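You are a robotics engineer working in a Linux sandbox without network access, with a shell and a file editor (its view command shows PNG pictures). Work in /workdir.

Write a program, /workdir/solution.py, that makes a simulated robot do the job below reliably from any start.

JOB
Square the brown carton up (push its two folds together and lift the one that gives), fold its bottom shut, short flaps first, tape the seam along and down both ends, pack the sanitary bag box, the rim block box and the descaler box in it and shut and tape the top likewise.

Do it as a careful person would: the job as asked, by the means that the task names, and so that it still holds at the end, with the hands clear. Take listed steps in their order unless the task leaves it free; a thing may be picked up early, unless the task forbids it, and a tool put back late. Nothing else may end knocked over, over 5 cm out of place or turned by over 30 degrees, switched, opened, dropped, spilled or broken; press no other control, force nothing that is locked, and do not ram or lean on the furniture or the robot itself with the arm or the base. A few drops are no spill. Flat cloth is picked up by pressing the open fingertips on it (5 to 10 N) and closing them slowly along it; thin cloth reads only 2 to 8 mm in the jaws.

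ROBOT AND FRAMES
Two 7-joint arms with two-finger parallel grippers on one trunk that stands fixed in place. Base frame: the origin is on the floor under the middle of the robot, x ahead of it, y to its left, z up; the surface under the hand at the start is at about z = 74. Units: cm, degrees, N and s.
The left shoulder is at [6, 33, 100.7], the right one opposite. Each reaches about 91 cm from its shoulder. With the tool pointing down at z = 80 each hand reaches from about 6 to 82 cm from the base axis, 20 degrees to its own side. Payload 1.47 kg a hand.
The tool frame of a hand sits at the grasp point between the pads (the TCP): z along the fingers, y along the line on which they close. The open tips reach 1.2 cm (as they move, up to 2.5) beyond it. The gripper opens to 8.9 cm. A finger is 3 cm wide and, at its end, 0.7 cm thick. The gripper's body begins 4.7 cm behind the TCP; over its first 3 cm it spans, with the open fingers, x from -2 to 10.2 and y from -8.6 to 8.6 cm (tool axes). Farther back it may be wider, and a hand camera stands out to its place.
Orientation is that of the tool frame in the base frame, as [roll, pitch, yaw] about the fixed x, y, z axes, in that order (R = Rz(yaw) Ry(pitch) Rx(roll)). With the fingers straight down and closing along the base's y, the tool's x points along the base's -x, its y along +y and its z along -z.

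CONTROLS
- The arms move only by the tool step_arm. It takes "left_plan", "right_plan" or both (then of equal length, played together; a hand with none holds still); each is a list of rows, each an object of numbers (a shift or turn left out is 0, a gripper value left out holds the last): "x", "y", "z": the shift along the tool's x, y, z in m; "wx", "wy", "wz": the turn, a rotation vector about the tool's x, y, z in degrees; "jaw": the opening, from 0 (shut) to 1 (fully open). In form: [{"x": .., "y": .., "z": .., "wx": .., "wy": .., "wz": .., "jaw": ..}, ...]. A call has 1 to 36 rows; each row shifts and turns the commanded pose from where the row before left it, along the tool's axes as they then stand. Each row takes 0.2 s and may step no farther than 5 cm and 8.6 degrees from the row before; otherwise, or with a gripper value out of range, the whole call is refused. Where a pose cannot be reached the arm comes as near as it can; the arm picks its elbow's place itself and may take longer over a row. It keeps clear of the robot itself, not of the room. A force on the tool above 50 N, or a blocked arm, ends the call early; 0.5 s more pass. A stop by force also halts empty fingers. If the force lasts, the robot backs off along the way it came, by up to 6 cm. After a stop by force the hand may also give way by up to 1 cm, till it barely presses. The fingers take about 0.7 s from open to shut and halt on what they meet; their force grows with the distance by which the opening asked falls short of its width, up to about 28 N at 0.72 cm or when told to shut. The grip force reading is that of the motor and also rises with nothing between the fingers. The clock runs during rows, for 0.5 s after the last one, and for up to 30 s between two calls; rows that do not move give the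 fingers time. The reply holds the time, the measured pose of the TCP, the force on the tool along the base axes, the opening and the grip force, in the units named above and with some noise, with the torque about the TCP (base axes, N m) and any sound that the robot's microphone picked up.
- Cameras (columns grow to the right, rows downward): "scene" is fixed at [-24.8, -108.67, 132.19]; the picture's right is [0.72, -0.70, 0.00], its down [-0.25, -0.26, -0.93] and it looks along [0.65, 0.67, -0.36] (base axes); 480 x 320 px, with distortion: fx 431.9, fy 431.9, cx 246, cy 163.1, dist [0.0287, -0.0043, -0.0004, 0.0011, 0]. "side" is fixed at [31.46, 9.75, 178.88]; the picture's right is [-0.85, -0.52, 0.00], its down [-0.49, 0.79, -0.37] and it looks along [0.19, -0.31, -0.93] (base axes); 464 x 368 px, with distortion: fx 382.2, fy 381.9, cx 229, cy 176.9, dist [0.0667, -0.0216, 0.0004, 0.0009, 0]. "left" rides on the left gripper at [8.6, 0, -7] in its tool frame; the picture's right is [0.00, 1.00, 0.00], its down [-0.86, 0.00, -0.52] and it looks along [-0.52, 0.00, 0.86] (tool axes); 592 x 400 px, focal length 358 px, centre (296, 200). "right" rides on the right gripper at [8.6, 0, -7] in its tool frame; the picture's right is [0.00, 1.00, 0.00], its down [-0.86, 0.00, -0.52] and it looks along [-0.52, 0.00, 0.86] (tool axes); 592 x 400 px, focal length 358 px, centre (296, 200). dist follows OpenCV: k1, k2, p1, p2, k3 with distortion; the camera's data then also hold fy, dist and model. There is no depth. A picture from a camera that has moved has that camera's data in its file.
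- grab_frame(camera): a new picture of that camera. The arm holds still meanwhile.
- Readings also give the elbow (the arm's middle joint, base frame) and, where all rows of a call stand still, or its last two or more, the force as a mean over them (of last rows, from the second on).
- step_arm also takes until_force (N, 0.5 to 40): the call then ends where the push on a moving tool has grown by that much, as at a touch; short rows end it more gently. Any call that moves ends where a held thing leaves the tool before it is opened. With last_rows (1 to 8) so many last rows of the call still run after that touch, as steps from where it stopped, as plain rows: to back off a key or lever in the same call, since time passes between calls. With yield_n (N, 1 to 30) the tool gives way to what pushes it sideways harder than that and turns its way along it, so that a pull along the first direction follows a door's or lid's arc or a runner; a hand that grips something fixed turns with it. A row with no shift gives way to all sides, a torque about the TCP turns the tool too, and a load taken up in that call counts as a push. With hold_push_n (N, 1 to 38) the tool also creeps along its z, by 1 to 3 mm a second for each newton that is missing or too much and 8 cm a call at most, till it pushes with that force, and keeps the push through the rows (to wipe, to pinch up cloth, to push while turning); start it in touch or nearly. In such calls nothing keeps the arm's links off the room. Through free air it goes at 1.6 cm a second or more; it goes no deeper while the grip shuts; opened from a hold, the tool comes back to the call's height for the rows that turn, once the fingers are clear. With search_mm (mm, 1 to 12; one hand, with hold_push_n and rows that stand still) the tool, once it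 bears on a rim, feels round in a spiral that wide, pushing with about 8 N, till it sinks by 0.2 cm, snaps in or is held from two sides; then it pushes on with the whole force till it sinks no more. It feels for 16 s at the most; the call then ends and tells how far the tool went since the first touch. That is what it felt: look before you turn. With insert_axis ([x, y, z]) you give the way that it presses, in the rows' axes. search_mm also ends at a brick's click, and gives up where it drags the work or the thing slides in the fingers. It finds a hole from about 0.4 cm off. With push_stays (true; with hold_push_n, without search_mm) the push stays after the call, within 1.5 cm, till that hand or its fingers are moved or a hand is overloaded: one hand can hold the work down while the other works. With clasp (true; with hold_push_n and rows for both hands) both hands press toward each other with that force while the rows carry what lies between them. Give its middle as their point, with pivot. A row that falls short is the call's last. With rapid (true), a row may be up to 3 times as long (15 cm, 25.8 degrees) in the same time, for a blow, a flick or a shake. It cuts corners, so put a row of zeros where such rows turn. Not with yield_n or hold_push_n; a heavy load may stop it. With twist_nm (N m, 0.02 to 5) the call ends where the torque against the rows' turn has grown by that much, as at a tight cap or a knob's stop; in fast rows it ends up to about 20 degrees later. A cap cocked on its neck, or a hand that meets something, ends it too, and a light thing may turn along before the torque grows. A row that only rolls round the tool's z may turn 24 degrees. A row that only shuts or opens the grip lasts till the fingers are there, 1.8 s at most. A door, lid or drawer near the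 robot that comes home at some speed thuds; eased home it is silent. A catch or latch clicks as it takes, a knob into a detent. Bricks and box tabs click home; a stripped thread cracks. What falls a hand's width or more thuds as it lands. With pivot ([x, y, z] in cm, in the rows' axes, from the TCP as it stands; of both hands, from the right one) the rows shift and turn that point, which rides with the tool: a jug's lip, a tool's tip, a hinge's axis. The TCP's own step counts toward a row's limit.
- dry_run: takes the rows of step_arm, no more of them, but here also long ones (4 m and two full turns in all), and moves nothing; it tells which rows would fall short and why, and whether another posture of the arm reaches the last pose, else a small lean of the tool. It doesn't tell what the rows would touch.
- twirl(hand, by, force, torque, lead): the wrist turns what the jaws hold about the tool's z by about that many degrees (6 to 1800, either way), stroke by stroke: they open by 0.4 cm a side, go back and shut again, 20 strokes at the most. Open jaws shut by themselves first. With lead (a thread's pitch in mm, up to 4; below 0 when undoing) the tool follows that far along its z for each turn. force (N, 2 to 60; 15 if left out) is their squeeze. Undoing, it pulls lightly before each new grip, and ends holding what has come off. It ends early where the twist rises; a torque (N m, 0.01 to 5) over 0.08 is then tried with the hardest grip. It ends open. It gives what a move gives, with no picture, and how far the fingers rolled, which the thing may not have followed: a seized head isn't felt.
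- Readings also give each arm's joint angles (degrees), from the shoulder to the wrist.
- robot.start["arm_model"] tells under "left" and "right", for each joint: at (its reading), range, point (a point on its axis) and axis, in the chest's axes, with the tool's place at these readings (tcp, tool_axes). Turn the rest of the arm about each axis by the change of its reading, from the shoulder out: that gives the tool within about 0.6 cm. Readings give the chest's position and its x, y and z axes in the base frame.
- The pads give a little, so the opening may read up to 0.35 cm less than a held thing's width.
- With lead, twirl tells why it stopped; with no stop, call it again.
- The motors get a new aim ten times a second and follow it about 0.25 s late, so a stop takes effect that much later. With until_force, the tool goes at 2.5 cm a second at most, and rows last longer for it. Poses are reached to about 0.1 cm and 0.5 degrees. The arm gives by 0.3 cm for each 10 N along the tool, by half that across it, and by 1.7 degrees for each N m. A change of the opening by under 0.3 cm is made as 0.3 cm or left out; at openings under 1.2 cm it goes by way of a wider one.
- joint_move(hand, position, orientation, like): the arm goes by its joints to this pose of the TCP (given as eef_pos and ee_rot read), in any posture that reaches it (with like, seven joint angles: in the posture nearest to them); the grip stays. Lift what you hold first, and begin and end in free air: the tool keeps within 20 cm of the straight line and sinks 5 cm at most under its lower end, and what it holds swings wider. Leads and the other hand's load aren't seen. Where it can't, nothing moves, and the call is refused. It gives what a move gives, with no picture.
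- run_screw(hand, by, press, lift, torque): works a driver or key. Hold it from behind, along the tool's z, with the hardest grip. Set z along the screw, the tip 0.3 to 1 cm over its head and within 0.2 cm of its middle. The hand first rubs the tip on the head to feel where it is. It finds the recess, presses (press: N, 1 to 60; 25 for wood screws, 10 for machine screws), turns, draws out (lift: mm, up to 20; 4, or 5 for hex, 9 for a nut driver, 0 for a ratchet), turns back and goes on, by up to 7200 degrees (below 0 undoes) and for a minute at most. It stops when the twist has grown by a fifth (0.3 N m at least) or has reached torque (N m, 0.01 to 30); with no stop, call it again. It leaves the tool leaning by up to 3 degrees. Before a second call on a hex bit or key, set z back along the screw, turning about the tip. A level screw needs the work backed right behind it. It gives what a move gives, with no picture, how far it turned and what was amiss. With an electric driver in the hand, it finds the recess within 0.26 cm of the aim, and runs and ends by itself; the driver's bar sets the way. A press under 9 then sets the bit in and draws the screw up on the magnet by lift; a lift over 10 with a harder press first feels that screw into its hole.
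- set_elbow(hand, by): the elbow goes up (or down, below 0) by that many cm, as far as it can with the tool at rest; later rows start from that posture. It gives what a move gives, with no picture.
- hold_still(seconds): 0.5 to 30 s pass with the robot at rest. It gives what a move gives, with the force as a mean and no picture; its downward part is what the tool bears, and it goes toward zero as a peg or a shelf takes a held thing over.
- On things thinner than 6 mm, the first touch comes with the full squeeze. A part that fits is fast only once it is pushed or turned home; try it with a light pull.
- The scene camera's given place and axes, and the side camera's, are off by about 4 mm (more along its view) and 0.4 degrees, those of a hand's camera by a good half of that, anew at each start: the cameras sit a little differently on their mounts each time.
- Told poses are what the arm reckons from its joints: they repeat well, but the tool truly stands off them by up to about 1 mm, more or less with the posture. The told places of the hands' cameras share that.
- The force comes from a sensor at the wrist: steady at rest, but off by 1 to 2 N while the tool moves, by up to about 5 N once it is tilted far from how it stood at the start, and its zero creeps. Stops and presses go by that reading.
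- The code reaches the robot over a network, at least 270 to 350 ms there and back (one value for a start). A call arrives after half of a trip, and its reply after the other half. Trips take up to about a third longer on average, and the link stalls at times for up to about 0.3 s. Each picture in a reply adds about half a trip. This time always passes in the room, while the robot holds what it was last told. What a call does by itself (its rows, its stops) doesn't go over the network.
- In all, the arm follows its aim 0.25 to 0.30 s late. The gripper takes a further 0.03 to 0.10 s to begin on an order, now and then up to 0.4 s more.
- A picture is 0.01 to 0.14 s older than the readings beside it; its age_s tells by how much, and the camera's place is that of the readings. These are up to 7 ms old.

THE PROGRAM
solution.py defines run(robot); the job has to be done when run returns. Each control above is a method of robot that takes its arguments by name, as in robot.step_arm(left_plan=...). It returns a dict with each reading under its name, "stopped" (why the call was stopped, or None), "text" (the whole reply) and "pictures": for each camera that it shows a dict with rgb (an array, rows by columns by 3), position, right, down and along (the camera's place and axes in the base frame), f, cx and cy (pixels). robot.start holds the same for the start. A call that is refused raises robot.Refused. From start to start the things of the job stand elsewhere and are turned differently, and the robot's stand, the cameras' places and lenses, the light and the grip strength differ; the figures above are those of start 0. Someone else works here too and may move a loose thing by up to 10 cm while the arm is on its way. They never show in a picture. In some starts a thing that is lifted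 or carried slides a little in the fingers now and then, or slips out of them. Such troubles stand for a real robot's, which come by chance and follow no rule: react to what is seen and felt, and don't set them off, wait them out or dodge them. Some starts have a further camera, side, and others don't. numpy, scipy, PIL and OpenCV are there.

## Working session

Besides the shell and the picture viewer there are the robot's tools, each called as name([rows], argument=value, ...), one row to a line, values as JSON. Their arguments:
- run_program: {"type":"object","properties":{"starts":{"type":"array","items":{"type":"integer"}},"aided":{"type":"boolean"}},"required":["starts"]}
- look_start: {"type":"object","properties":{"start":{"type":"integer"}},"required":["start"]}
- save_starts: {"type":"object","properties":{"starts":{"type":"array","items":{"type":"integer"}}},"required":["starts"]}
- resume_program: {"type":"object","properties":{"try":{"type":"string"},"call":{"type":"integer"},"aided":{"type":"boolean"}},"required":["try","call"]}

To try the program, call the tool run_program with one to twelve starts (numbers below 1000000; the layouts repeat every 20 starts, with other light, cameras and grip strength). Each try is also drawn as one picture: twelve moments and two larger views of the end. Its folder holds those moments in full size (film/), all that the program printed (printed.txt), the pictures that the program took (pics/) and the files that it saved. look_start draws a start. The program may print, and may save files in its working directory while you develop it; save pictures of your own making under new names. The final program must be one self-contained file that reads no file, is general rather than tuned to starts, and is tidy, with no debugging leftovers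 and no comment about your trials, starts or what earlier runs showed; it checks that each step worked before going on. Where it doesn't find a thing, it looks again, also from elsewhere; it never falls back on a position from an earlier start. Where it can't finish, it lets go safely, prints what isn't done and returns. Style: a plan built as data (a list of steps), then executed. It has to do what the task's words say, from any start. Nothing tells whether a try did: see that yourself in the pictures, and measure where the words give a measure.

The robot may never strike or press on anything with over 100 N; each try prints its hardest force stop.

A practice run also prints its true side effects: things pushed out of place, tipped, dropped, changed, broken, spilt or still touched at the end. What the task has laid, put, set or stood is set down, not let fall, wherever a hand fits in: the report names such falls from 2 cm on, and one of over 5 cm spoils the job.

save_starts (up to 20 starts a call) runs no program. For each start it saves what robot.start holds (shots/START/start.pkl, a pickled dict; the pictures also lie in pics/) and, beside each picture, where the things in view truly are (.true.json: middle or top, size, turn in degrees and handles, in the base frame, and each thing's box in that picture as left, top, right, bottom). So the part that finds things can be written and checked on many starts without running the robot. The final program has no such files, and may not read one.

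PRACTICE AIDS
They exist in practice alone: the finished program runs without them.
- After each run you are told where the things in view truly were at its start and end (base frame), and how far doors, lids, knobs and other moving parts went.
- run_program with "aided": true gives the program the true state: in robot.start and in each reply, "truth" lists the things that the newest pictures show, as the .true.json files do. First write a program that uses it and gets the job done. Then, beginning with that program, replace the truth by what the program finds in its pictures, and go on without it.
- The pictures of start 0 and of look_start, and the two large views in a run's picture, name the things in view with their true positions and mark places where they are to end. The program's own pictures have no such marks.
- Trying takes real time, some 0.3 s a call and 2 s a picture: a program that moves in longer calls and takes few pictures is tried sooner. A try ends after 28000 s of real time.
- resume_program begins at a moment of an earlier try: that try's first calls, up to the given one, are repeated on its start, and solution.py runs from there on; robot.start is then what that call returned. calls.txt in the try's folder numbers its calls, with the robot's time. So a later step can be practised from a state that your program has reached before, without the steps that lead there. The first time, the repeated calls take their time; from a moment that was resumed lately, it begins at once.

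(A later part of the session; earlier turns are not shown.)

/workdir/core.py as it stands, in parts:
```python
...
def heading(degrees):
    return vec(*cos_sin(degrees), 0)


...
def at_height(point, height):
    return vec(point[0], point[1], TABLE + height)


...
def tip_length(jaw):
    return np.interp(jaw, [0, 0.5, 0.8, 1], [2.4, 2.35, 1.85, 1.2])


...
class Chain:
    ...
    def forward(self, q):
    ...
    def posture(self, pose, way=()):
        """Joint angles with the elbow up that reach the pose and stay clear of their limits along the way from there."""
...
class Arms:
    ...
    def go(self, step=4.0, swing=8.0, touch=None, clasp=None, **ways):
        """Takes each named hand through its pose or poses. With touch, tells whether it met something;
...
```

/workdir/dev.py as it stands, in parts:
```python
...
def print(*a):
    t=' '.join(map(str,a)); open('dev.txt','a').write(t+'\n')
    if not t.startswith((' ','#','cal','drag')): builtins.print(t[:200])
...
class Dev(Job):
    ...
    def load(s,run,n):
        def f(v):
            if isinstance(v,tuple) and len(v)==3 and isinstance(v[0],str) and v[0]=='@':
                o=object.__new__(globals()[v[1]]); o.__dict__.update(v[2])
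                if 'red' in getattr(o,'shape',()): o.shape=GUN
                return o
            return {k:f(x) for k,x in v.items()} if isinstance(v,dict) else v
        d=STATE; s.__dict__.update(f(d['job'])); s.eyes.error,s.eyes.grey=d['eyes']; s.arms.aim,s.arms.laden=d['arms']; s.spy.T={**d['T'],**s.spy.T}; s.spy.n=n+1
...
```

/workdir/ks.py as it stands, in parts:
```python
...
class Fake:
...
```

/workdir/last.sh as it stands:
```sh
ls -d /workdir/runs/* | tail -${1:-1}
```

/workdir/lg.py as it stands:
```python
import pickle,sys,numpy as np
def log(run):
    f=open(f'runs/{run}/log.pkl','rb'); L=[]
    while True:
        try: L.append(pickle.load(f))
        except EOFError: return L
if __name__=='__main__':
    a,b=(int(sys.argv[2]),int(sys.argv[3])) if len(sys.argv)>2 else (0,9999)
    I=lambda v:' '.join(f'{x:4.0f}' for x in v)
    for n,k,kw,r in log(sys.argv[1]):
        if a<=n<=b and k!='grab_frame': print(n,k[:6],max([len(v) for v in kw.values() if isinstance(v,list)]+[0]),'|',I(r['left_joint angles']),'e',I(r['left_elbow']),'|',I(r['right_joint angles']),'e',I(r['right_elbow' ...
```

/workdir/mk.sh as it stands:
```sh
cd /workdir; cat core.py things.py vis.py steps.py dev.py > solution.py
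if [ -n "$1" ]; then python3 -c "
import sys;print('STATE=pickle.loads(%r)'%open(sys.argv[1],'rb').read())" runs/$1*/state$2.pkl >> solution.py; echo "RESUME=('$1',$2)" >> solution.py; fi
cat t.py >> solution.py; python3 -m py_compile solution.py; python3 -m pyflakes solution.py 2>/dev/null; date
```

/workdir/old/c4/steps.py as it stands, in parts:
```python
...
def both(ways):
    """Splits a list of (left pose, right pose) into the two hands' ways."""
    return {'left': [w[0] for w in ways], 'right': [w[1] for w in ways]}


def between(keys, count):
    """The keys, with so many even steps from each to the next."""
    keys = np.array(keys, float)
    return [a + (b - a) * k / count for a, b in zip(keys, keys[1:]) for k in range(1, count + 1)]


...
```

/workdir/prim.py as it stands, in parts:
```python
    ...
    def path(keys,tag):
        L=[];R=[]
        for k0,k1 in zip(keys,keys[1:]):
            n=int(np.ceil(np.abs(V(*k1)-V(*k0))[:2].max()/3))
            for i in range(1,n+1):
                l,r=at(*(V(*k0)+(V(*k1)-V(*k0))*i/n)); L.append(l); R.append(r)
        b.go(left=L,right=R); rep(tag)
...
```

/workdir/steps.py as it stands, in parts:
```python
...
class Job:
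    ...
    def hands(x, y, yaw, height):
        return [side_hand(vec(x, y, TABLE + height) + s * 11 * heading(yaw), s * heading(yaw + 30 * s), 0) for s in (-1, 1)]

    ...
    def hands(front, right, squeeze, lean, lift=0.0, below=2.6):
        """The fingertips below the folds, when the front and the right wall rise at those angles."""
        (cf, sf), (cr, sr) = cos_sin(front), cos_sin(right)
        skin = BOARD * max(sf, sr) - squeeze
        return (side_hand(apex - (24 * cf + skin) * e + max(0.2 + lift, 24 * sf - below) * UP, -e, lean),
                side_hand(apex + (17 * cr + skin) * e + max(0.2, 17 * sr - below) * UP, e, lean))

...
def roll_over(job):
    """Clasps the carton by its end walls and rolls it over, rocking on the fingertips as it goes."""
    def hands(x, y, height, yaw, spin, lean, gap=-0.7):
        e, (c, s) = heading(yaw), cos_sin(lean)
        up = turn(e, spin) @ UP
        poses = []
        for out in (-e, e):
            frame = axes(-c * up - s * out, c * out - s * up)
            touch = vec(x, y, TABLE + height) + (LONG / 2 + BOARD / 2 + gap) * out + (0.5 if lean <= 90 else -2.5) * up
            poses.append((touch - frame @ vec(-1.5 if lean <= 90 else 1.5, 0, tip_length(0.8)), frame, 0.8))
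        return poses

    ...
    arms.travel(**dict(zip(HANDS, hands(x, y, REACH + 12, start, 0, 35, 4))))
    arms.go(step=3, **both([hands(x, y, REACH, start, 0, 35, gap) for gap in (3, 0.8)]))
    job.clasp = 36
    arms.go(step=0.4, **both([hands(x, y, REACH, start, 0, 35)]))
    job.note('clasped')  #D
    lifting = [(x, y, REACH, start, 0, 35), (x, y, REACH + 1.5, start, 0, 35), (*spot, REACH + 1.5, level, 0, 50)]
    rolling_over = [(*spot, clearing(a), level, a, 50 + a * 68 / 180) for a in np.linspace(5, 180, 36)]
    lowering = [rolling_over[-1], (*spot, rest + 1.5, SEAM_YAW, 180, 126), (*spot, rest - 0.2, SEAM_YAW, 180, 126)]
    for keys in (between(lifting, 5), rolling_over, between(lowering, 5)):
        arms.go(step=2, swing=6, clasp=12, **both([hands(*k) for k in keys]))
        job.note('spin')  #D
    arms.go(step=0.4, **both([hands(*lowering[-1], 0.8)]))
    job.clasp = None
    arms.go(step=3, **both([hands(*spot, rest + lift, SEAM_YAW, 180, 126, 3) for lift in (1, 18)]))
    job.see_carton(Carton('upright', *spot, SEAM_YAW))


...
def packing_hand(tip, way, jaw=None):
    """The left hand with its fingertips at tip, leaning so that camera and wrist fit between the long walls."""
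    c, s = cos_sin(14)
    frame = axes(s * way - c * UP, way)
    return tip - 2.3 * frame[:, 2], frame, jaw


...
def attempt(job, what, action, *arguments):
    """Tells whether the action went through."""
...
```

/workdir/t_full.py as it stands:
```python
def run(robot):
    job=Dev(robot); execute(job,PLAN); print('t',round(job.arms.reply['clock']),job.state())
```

```bash
cd /workdir
grep -A12 "## turn the carton" runs/063_start4/dev.txt | head -14 | cut -c1-170; python3 - <<'E'
from lg import log
for n,k,kw,r in log('063_start4'):
    if 160<=n<=176 and k=='step_arm' and 'right_plan' in kw: print(n,len(kw['left_plan']),round(r['clock']),r['left_eef_pos'],r['right_eef_pos'],r['left_contact_force'],r['right_contact_force'],r['left_grasp_force'],(r['stopped'] or '')[11:60], [l for l in r['text'].split('\n') if l.startswith('heard')])
E
grep -h -E "rolled|tape \[|across" runs/063_start{13,15,7,8,6}/dev.txt 2>/dev/null | cut -c1-100 | head -0; for s in 13 15 7 8 6; do grep -h -E "rolled|tape \[|across" runs/063_start$s/dev.txt | tr -d '\n' | sed 's/  */ /g; s/\(across -\?[0-9]\.[0-9]\)[0-9]*/\1/g' | cut -c1-330; echo; done
```

```text
## turn the carton over call 157 t=359
  rolled {0: 0.26, 90: 0.01, 180: 0.01, 270: 0.01}
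  clasped 373 L[ 5 10  0] R[ -5 -12   0] w7.1,7.2 C[ 42.3 -19.9  87.7] e239 az-1.0 th90 b:90,90,90,90 t:1,0,0,0 
  spin 376 L[ 2 12 -1] R[ -1 -13   0] w7.3,7.3 C[ 43.5 -20.5  89.2] e259 az-1.0 th90 b:90,90,90,90 t:1,0,0,0 
  spin 386 L[3 9 3] R[-1 -9  0] w7.2,7.3 C[ 40.3 -19.9  84.1] e259 az0.4 th90 b:90,90,90,90 t:0,3,0,3 
  spin 390 L[5 9 1] R[ -5 -10   3] w7.3,7.2 C[ 40.8 -18.9  83.2] e239 az0.1 th90 b:90,89,90,89 t:0,6,0,6 
  saw12 upright a0.96 err[ 3.8 -2.4] 1.7 th88 [-2  9  0  8] | C[ 41.  -19.4  82.8] e239 az-0.0 th90 b:90,89,90,89 t:0,1,0,1
  rolled {0: 0.03, 90: 0.16, 180: 0.01, 270: 0.01}
Could not turn the carton over: the carton is not turned over.
  trouble 408 L[0 0 0] R[0 0 0] w8.9,8.9 C[ 41.  -19.4  82.8] e239 az-0.0 th90 b:90,89,90,89 t:0,1,0,1 
   q [ 35  -2  -6 121  51  37  -1] [-45 -29  -2 120  43  90 -37]
## let go call 180 t=408
## see the carton call 183 t=414
--
161 18 369 [51.19, -3.88, 100.85] [32.63, -36.11, 100.77] [-0.3, -0.6, -0.6] [0.0, -0.1, 0.4] 0.1  []
162 6 371 [49.61, -6.55, 88.75] [34.25, -33.29, 88.73] [-0.3, -0.6, -0.2] [0.5, 0.2, 0.4] 0.1  []
163 4 373 [49.45, -7.12, 88.78] [34.86, -32.38, 88.77] [4.8, 10.4, 0.0] [-4.7, -11.7, -0.2] 2.7  []
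164 10 376 [45.82, -6.04, 89.57] [40.73, -34.89, 89.84] [1.7, 12.5, -0.6] [-1.2, -12.7, 0.3] 4.3  []
165 36 382 [46.76, -6.7, 88.29] [41.8, -34.87, 88.2] [0.5, -0.5, -0.9] [0.4, -1.3, -0.2] 0.3 row 25 (left hand): the held thing left the tool; []
166 13 386 [45.84, -6.27, 82.9] [40.59, -34.63, 82.92] [2.9, 8.8, 3.0] [-1.3, -8.6, 0.5] 3.9  []
167 10 388 [48.82, -6.69, 82.98] [37.67, -33.81, 83.22] [1.0, 1.7, -0.5] [-0.2, -1.3, 0.0] 0.9 row 5 (left hand): the held thing left the tool;  []
168 7 390 [50.6, -7.91, 81.61] [36.12, -32.88, 81.53] [5.4, 8.8, 0.6] [-4.7, -9.5, 2.6] 3.6  []
169 4 392 [50.67, -7.49, 81.59] [35.46, -33.57, 81.45] [-0.4, -0.9, -0.6] [-0.1, 0.2, 0.1] 0.1 row 4 (right hand): the held thing left the tool; []
170 2 393 [50.79, -7.01, 81.52] [35.25, -33.91, 81.53] [-0.6, -0.5, -0.4] [0.2, 0.1, 0.3] 0.0  []
171 7 395 [51.88, -5.07, 99.78] [34.07, -35.87, 99.78] [-0.7, -0.7, -0.7] [0.0, 0.0, 0.3] 0.0  []
174 1 403 [49.77, -0.07, 118.98] [40.12, -44.67, 118.41] [-0.2, -0.3, -0.5] [0.2, 0.4, 0.2] 0.0  []
 red tape [ 50.5 -62.8 76.9] 1 a0.89 err[0. 0.1 0. ] 0.8 red tape [ 50.7 -62.7 76.9] 1 a0.83 err[0.2 0.2 0. ] 0.6 red tape [ 50.8 -62.4 76.9] 1 a0.76 err[0.1 0.2 0. ] 0.7 tape [0.72, 0.72, 0.71, 0.72, 0.72, 0.7, 0.23, 0.59] rolled {0: 0.26, 90: 0.04, 180: 0.01, 270: 0.0} rolled {0: 0.02, 90: 0.02, 180: 0.29, 270: 0.01} across 0.

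 red tape [ 50.4 -62.8 76.9] 1 a0.86 err[-0.1 0.1 0. ] 1.1 red tape [ 50.4 -62.9 76.9] 1 a0.75 err[-0.1 -0. 0. ] 0.9 red tape [ 50.8 -62.8 76.9] 1 a0.67 err[-0. 0.1 0. ] 1.3 tape [0.73, 0.72, 0.72, 0.69, 0.69, 0.7, 0.25, 0.57] rolled {0: 0.25, 90: 0.01, 180: 0.02, 270: 0.01} rolled {0: 0.0, 90: 0.07, 180: 0.28, 270: 0.02} across

 red tape [ 50. -52.1 76.9] -8 a0.85 err[-0. 0.2 0. ] 0.1 red tape [ 50. -52.2 76.9] -8 a0.81 err[0.1 0.1 0. ] -0.2 red tape [ 49.9 -52.3 76.9] -8 a0.74 err[0. 0.2 0. ] 0.7 tape [0.69, 0.69, 0.68, 0.66, 0.65, 0.66, 0.27, 0.49] rolled {0: 0.29, 90: 0.01, 180: 0.01, 270: 0.01} rolled {0: 0.01, 90: 0.02, 180: 0.26, 270: 0.01} acros

 red tape [ 55.5 -47.7 76.9] 1 a0.85 err[0. 0.2 0. ] 0.7 red tape [ 55.6 -47.8 76.9] 0 a0.84 err[0.1 0.1 0. ] 0.5 red tape [ 55.5 -48. 76.9] 2 a0.77 err[0.1 0.1 0. ] 0.8 tape [0.69, 0.69, 0.68, 0.66, 0.66, 0.66, 0.24, 0.51] rolled {0: 0.26, 90: 0.01, 180: 0.03, 270: 0.01} rolled {0: 0.01, 90: 0.01, 180: 0.23, 270: 0.01} across 0

 red tape [ 50.5 -57.7 76.9] 1 a0.88 err[0. 0.2 0. ] 0.6 red tape [ 50.5 -57.8 76.9] 0 a0.79 err[0. 0.1 0. ] 0.5 red tape [ 50.7 -57.9 76.9] 1 a0.70 err[0.1 0.2 0. ] 0.3 tape [0.69, 0.68, 0.68, 0.68, 0.67, 0.67, 0.26, 0.56] rolled {0: 0.26, 90: 0.02, 180: 0.02, 270: 0.01} rolled {0: 0.01, 90: 0.03, 180: 0.26, 270: 0.02} across 0
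```

```bash
cd /workdir && python3 - <<'E'
from lg import log
import numpy as np
for s in (13,15,6,4,7,8):
    L=log(f'063_start{s}'); o=[]
    for n,k,kw,r in L:
        if kw.get('clasp'): o.append((n,len(kw['left_plan']),(r['stopped'] or '')[11:28],int(np.linalg.norm(r['left_contact_force']))))
    print(s,o, [l.split('C[')[1][:16] for l in open(f'runs/063_start{s}/dev.txt') if l.startswith('  spin')])
E
ls runs/063_start4/film
```

```text
13 [(164, 10, '', 12), (165, 36, 'row 34 (left hand', 2), (166, 5, '', 12), (167, 10, '', 11)] [' 44.2 -21.1  89.', ' 44.2 -20.9  80.', ' 44.7 -21.1  79.']
15 [(164, 10, '', 15), (165, 36, '', 12), (166, 10, '', 12)] [' 44.5 -20.5  89.', ' 44.4 -20.4  80.', ' 44.4 -20.2  79.']
6 [(165, 10, 'row 9 (right hand', 0), (166, 3, '', 15), (167, 36, '', 11), (168, 10, '', 10)] [' 44.5 -20.5  87.', ' 44.5 -20.6  82.', ' 44.4 -20.4  80.']
4 [(164, 10, '', 12), (165, 36, 'row 25 (left hand', 1), (166, 13, '', 9), (167, 10, 'row 5 (left hand)', 2), (168, 7, '', 10)] [' 43.5 -20.5  89.', ' 40.3 -19.9  84.', ' 40.8 -18.9  83.']
7 [(164, 10, '', 13), (165, 36, '', 10), (166, 10, '', 10)] [' 44.4 -20.5  89.', ' 44.5 -20.4  80.', ' 44.4 -20.3  79.']
8 [(164, 10, '', 14), (165, 36, '', 12), (166, 10, '', 12)] [' 44.4 -20.5  89.', ' 44.7 -20.5  80.', ' 44.8 -20.4  79.']
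00_0s.png
01_34s.png
02_52s.png
03_85s.png
04_112s.png
05_139s.png
06_179s.png
07_220s.png
08_277s.png
09_343s.png
10_407s.png
11_484s.png
```

```bash
cd /workdir && sed -i 's/0, tip_length(0.8)), frame, 0.8))/0, tip_length(1)), frame, 1))/' steps.py && cat > t.py <<'E'
def run(robot):
    job=Dev(robot); job.load(*RESUME)
    attempt(job,'turn',roll_over)
E
sh mk.sh 063_start4 157; cat > cl.py <<'E'
from lg import log
import sys,numpy as np
for run in sys.argv[1:]:
    L=log(run); I=[i for i,x in enumerate(L) if x[2].get('clasp')]
    print(run,[(n,len(kw['left_plan']),(r['stopped'] or '')[11:24],int(np.linalg.norm(r['left_contact_force'])),r['left_grasp_force']) for n,k,kw,r in L[I[0]-1:I[-1]+3] if 'left_plan' in kw])
    print('   ',[l.split('C[')[1].split('th')[0] for l in open(f'runs/{run}/dev.txt') if l.startswith('  spin')])
E
```

```text
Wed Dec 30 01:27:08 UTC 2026
```

resume_program(try="063_start4", call=157, aided=true)

```text
start 4: the program ran to its end; ended at 399 s after 15 calls; force stops 0; side effects: none; picture: runs/064_start4/film.png
truly, at the start (base frame, cm): brown carton middle [38.8, -15.3, 74.2], turned -84.0 degrees; sanitary bag box middle [52.4, 10.3, 75.4], turned -178.0 degrees; brown carton inside top [34.4, -15.7, 82.8], turned -84.0 degrees; rim block box middle [28.5, 11.9, 76.0], turned 111.0 degrees; descaler box middle [39.0, 17.3, 76.3], turned -73.0 degrees; brown carton back wall middle [40.6, -32.1, 75.2], turned to 178.0 degrees (shut 90.0, open 0.0); brown carton left wall middle [38.5, -11.8, 74.9], turned to 2.0 degrees (shut 90.0, open 0.0); brown carton back top flap middle [49.9, -31.2, 75.2], turned to 0.0 degrees (shut 90.0, open 0.0); brown carton front top flap middle [48.2, -14.3, 74.2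], turned to 0.0 degrees (shut 90.0, open 0.0); brown carton left top flap middle [47.4, -10.8, 74.9], turned to 0.0 degrees (shut 90.0, open 0.0); brown carton back bottom flap middle [31.3, -33.1, 75.2], turned to 0.0 degrees (shut 90.0, open 0.0); brown carton front bottom flap middle [29.5, -16.2, 74.2], turned to 0.0 degrees (shut 90.0, open 0.0); brown carton right wall middle [41.0, -35.7, 74.5], turned to 2.0 degrees (shut 90.0, open 0.0); brown carton left bottom flap middle [29.5, -12.7, 74.9], turned to 0.0 degrees (shut 90.0, open 0.0); brown carton right top flap middle [49.9, -34.7, 74.5], turned to -0.0 degrees (shut 90.0, open 0.0); brown carton right bottom flap middle [32.0, -36.6, 74.5], turned to -0.0 degrees (shut 90.0, open 0.0)
truly, at the end (base frame, cm): brown carton middle [50.5, -24.9, 79.2], turned -121.0 degrees; sanitary bag box middle [52.4, 10.3, 75.4], turned -178.0 degrees; brown carton inside top [43.1, -20.4, 74.8], turned -121.0 degrees; rim block box middle [28.5, 11.9, 76.0], turned 111.0 degrees; descaler box middle [39.0, 17.3, 76.3], turned -73.0 degrees; brown carton left top flap middle [49.3, -10.0, 88.2], turned to -0.1 degrees (shut 90.0, open 0.0); brown carton right top flap middle [36.9, -31.0, 88.2], turned to 0.3 degrees (shut 90.0, open 0.0); brown carton back top flap middle [35.6, -16.1, 88.6], turned to 0.7 degrees (shut 90.0, open 0.0); brown carton front top flap middle [50.5, -24.8, 88.6], turned to 1.2 degrees (shut 90.0, open 0.0); brown carton left wall middle [49.3, -10.0, 79.2], turned to 89.6 degrees (shut 90.0, open 0.0); brown carton right wall middle [36.8, -31.0, 79.2], turned to 89.6 degrees (shut 90.0, open 0.0); red tape gun middle [45.6, -52.4, 76.9], turned 9.0 degrees
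truly, parts that move: brown carton back wall turns from 90 (shut) to 0 (open) degrees: 178 at the start, 45 to 178 on the way, 90.4 at the end; brown carton left wall turns from 90 (shut) to 0 (open) degrees: 2 at the start, 2 to 135 on the way, 89.6 at the end; brown carton back top flap turns from 90 (shut) to 0 (open) degrees: 0 at the start, 0 to 4.9 on the way, 0.7 at the end; brown carton front top flap turns from 90 (shut) to 0 (open) degrees: 0 at the start, -1.7 to 2.1 on the way, 1.2 at the end; brown carton left top flap turns from 90 (shut) to 0 (open) degrees: 0 at the start, -0.1 to 0.1 on the way, -0.1 at the end; brown carton back bottom flap turns from 90 (shut) to 0 (open) degrees: 0 at the start, -7.9 to 90.3 on the way, 90.2 at the end; brown carton front bottom flap turns from 90 (shut) to 0 (open) degrees: 0 at the start, 0 to 90.3 on the way, 90.2 at the end; brown carton right wall turns from 90 (shut) to 0 (open) degrees: 2 at the start, 2 to 135 on the way, 89.6 at the end
```

```bash
cd /workdir && python3 cl.py $(basename $(sh last.sh))
```

```text
064_start4 [(161, 4, '', 10, 0.9), (162, 10, '', 12, 0.4), (163, 36, '', 11, 2.2), (164, 10, '', 12, 3.2), (165, 4, 'row 4 (left h', 1, 0.0), (166, 1, '', 0, 0.0)]
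    [' 43.5 -20.4  89.2] e259 az-1.0 ', ' 43.3 -20.4  80.7] e260 az1.0 ', ' 43.3 -20.2  79.2] e240 az1.0 ']
```

```bash
cd /workdir && python3 - <<'E'
def sub(f,a,b):
    s=open(f).read(); assert s.count(a)==1,(f,a,s.count(a)); open(f,'w').write(s.replace(a,b))
sub('steps.py',"def hands(x, y, height, yaw, spin, lean, gap=-0.7):","def hands(x, y, height, yaw, spin, lean, gap=-0.7, jaw=0.5):")
sub('steps.py',"0, tip_length(1)), frame, 1))","0, tip_length(jaw)), frame, jaw))")
sub('steps.py',"""    for keys in (between(lifting, 5), rolling_over, between(lowering, 5)):
        arms.go(step=2, swing=6, clasp=12, **both([hands(*k) for k in keys]))""","""    for keys, jaw in ((between(lifting, 5), 0.6), (rolling_over, 0.7), (between(lowering, 5), 0.8)):
        arms.go(step=2.5, swing=8, clasp=12, **both([hands(*k, jaw=jaw) for k in keys]))""")
sub('steps.py',"[hands(*lowering[-1], 0.8)]","[hands(*lowering[-1], 0.8, 0.9)]")
sub('steps.py',"SEAM_YAW, 180, 126, 3) for lift","SEAM_YAW, 180, 126, 3, 0.9) for lift")
E
sh mk.sh 063_start4 157
```

```text
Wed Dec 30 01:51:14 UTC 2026
```

resume_program(try="063_start4", call=157, aided=true)

```text
start 4: the program ran to its end; ended at 399 s after 14 calls; force stops 0; side effects: none; picture: runs/065_start4/film.png
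truly, at the start (base frame, cm): brown carton middle [38.8, -15.3, 74.2], turned -84.0 degrees; sanitary bag box middle [52.4, 10.3, 75.4], turned -178.0 degrees; brown carton inside top [34.4, -15.7, 82.8], turned -84.0 degrees; rim block box middle [28.5, 11.9, 76.0], turned 111.0 degrees; descaler box middle [39.0, 17.3, 76.3], turned -73.0 degrees; brown carton back wall middle [40.6, -32.1, 75.2], turned to 178.0 degrees (shut 90.0, open 0.0); brown carton left wall middle [38.5, -11.8, 74.9], turned to 2.0 degrees (shut 90.0, open 0.0); brown carton back top flap middle [49.9, -31.2, 75.2], turned to 0.0 degrees (shut 90.0, open 0.0); brown carton front top flap middle [48.2, -14.3, 74.2], turned to 0.0 degrees (shut 90.0, open 0.0); brown carton left top flap middle [47.4, -10.8, 74.9], turned to 0.0 degrees (shut 90.0, open 0.0); brown carton back bottom flap middle [31.3, -33.1, 75.2], turned to 0.0 degrees (shut 90.0, open 0.0); brown carton front bottom flap middle [29.5, -16.2, 74.2], turned to 0.0 degrees (shut 90.0, open 0.0); brown carton right wall middle [41.0, -35.7, 74.5], turned to 2.0 degrees (shut 90.0, open 0.0); brown carton left bottom flap middle [29.5, -12.7, 74.9], turned to 0.0 degrees (shut 90.0, open 0.0); brown carton right top flap middle [49.9, -34.7, 74.5], turned to -0.0 degrees (shut 90.0, open 0.0); brown carton right bottom flap middle [32.0, -36.6, 74.5], turned to -0.0 degrees (shut 90.0, open 0.0)
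truly, at the end (base frame, cm): brown carton middle [50.5, -24.9, 79.2], turned -120.0 degrees; sanitary bag box middle [52.4, 10.3, 75.4], turned -178.0 degrees; brown carton inside top [43.0, -20.5, 74.8], turned -120.0 degrees; rim block box middle [28.5, 11.9, 76.0], turned 111.0 degrees; descaler box middle [39.0, 17.3, 76.3], turned -73.0 degrees; brown carton left top flap middle [49.2, -10.0, 88.2], turned to -0.1 degrees (shut 90.0, open 0.0); brown carton right top flap middle [36.8, -31.0, 88.2], turned to 0.3 degrees (shut 90.0, open 0.0); brown carton back top flap middle [35.5, -16.2, 88.6], turned to 0.7 degrees (shut 90.0, open 0.0); brown carton front top flap middle [50.4, -24.8, 88.6], turned to 1.2 degrees (shut 90.0, open 0.0); brown carton left wall middle [49.2, -10.0, 79.2], turned to 89.6 degrees (shut 90.0, open 0.0); brown carton right wall middle [36.8, -31.0, 79.2], turned to 89.6 degrees (shut 90.0, open 0.0); red tape gun middle [45.6, -52.4, 76.9], turned 9.0 degrees
truly, parts that move: brown carton back wall turns from 90 (shut) to 0 (open) degrees: 178 at the start, 90.4 to 178 on the way, 90.4 at the end; brown carton left wall turns from 90 (shut) to 0 (open) degrees: 2 at the start, 2 to 89.6 on the way, 89.6 at the end; brown carton back top flap turns from 90 (shut) to 0 (open) degrees: 0 at the start, 0 to 0.7 on the way, 0.7 at the end; brown carton front top flap turns from 90 (shut) to 0 (open) degrees: 0 at the start, 0 to 2.1 on the way, 1.2 at the end; brown carton left top flap turns from 90 (shut) to 0 (open) degrees: 0 at the start, -0.1 to 0 on the way, -0.1 at the end; brown carton back bottom flap turns from 90 (shut) to 0 (open) degrees: 0 at the start, 0 to 90.2 on the way, 90.2 at the end; brown carton front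 bottom flap turns from 90 (shut) to 0 (open) degrees: 0 at the start, 0 to 90.3 on the way, 90.2 at the end; brown carton right wall turns from 90 (shut) to 0 (open) degrees: 2 at the start, 2 to 89.6 on the way, 89.6 at the end
```

```bash
cd /workdir && python3 cl.py $(basename $(sh last.sh))
```

```text
065_start4 [(161, 4, '', 10, 1.6), (162, 10, '', 13, 2.3), (163, 36, '', 9, 2.7), (164, 10, '', 8, 3.2), (165, 4, '', 0, 0.1), (166, 7, '', 0, 0.0)]
    [' 43.3 -20.4  89.1] e259 az-1.0 ', ' 43.2 -20.4  80.9] e261 az1.0 ', ' 43.2 -20.3  79.3] e241 az1.0 ']
```

```bash
cd /workdir; sed -i 's/swing=8, clasp=12/swing=8, clasp=13/' steps.py; cat > /tmp/sc3.py <<'E'
import sys; sys.argv=['x']; sys.path.insert(0,'/workdir')
exec(open('/workdir/ks.py').read().split("if __name__")[0])
c=Fake(15).C['left']
def wl(pose):
    q=c.posture(pose); p,Rm,P,D=c.forward(q); return P[3][1]+10*max(0,D[3][1])
for k in range(20):
    T=load(k); t=T.get('brown carton'); b=T.get('brown carton back wall'); my=(t['centre'][1]+b['centre'][1])/2 if t and b else np.nan
    o=''
    for n in ('rim block box','descaler box'):
        if n not in T: continue
        g=T[n]; o+=f" {n[:3]}({g['centre'][0]:.0f},{g['centre'][1]:.0f})"
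        for lo in (-30,50):
            w=(g['yaw']-lo)%180+lo
            o+=f" w{w:.0f}:"+','.join(f"{wl(packing_hand(at_height(g['centre'],1.2+l),heading(w))):.0f}" for l in (0,7,23))
    print(k,f'lim{my+74.3:.0f}',o)
E
python3 /tmp/sc3.py
```

```text
0 lim48  rim(40,13) w21:37,41,45 w201:37,39,42 des(52,14) w80:34,36,38 w80:34,36,38
1 lim55  rim(34,16) w83:37,41,45 w83:37,41,45 des(44,10) w77:32,35,38 w77:32,35,38
2 lim59  rim(30,16) w-4:42,48,53 w176:39,42,45 des(43,23) w-23:41,43,45 w157:39,40,42
3 lim52  rim(28,13) w-23:41,48,53 w157:37,41,45 des(40,9) w40:34,37,41 w220:35,38,41
4 lim51  rim(28,12) w111:35,39,44 w111:35,39,44 des(39,17) w107:37,39,42 w107:37,39,42
5 lim51  rim(34,13) w-14:40,44,50 w166:36,39,43 des(45,19) w91:37,38,41 w91:37,38,41
6 lim49  rim(33,12) w-24:39,45,50 w156:36,39,42 des(45,6) w129:30,32,34 w129:30,32,34
7 lim54  rim(35,10) w139:34,37,40 w139:34,37,40 des(47,8) w11:34,37,40 w191:34,35,37
8 lim59  rim(43,17) w85:36,38,41 w85:36,38,41 des(52,18) w90:36,37,39 w90:36,37,39
9 lim46  rim(34,7) w123:32,35,38 w123:32,35,38 des(48,4) w84:29,30,33 w84:29,30,33
10 lim49  rim(40,10) w126:33,35,38 w126:33,35,38 des(52,8) w90:31,32,34 w90:31,32,34
11 lim50  rim(30,13) w-18:41,47,52 w162:37,40,44 des(42,15) w7:38,41,45 w187:37,39,41
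12 lim64  rim(35,19) w77:39,42,46 w77:39,42,46 des(48,21) w126:37,39,40 w126:37,39,40
13 lim44  rim(33,3) w46:30,34,39 w226:33,37,42 des(47,-0) w48:28,30,33 w228:31,33,36
14 lim56  rim(31,17) w84:38,43,47 w84:38,43,47 des(41,21) w146:38,40,42 w146:38,40,42
15 lim44  rim(38,3) w67:29,32,36 w67:29,32,36 des(46,3) w90:28,30,32 w90:28,30,32
16 lim52  rim(38,9) w109:32,35,38 w109:32,35,38 des(50,11) w111:32,34,36 w111:32,34,36
17 lim50  rim(34,8) w82:32,36,40 w82:32,36,40 des(42,13) w90:34,37,40 w90:34,37,40
18 lim52  rim(34,10) w119:33,36,40 w119:33,36,40 des(47,8) w109:31,33,35 w109:31,33,35
19 limnan  rim(29,14) w122:36,40,44 w122:36,40,44 des(40,13) w81:35,37,41 w81:35,37,41
```

```bash
cd /workdir; ls; cat mk.sh; wc -l core.py things.py vis.py steps.py dev.py t_full.py
```

```text
__pycache__
bp.py
cl.py
core.py
cs.py
data
dev.py
gt.py
hv.py
ih.py
ikt.py
k1.py
k2.py
ka.sh
ko.py
kp.py
ks.py
kv.sh
last.sh
lay.py
lg.py
lib0.py
mk.sh
mont.py
old
pics
prim.py
pv.sh
runs
shots
solution.py
start0
steps.py
t.py
t_full.py
things.py
tt.py
v
vis.py
vt.py
vt2.py
cd /workdir; cat core.py things.py vis.py steps.py dev.py > solution.py
if [ -n "$1" ]; then python3 -c "
import sys;print('STATE=pickle.loads(%r)'%open(sys.argv[1],'rb').read())" runs/$1*/state$2.pkl >> solution.py; echo "RESUME=('$1',$2)" >> solution.py; fi
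cat t.py >> solution.py; python3 -m py_compile solution.py; python3 -m pyflakes solution.py 2>/dev/null; date
  318 core.py
  111 things.py
  258 vis.py
  748 steps.py
   85 dev.py
    2 t_full.py
 1522 total
```

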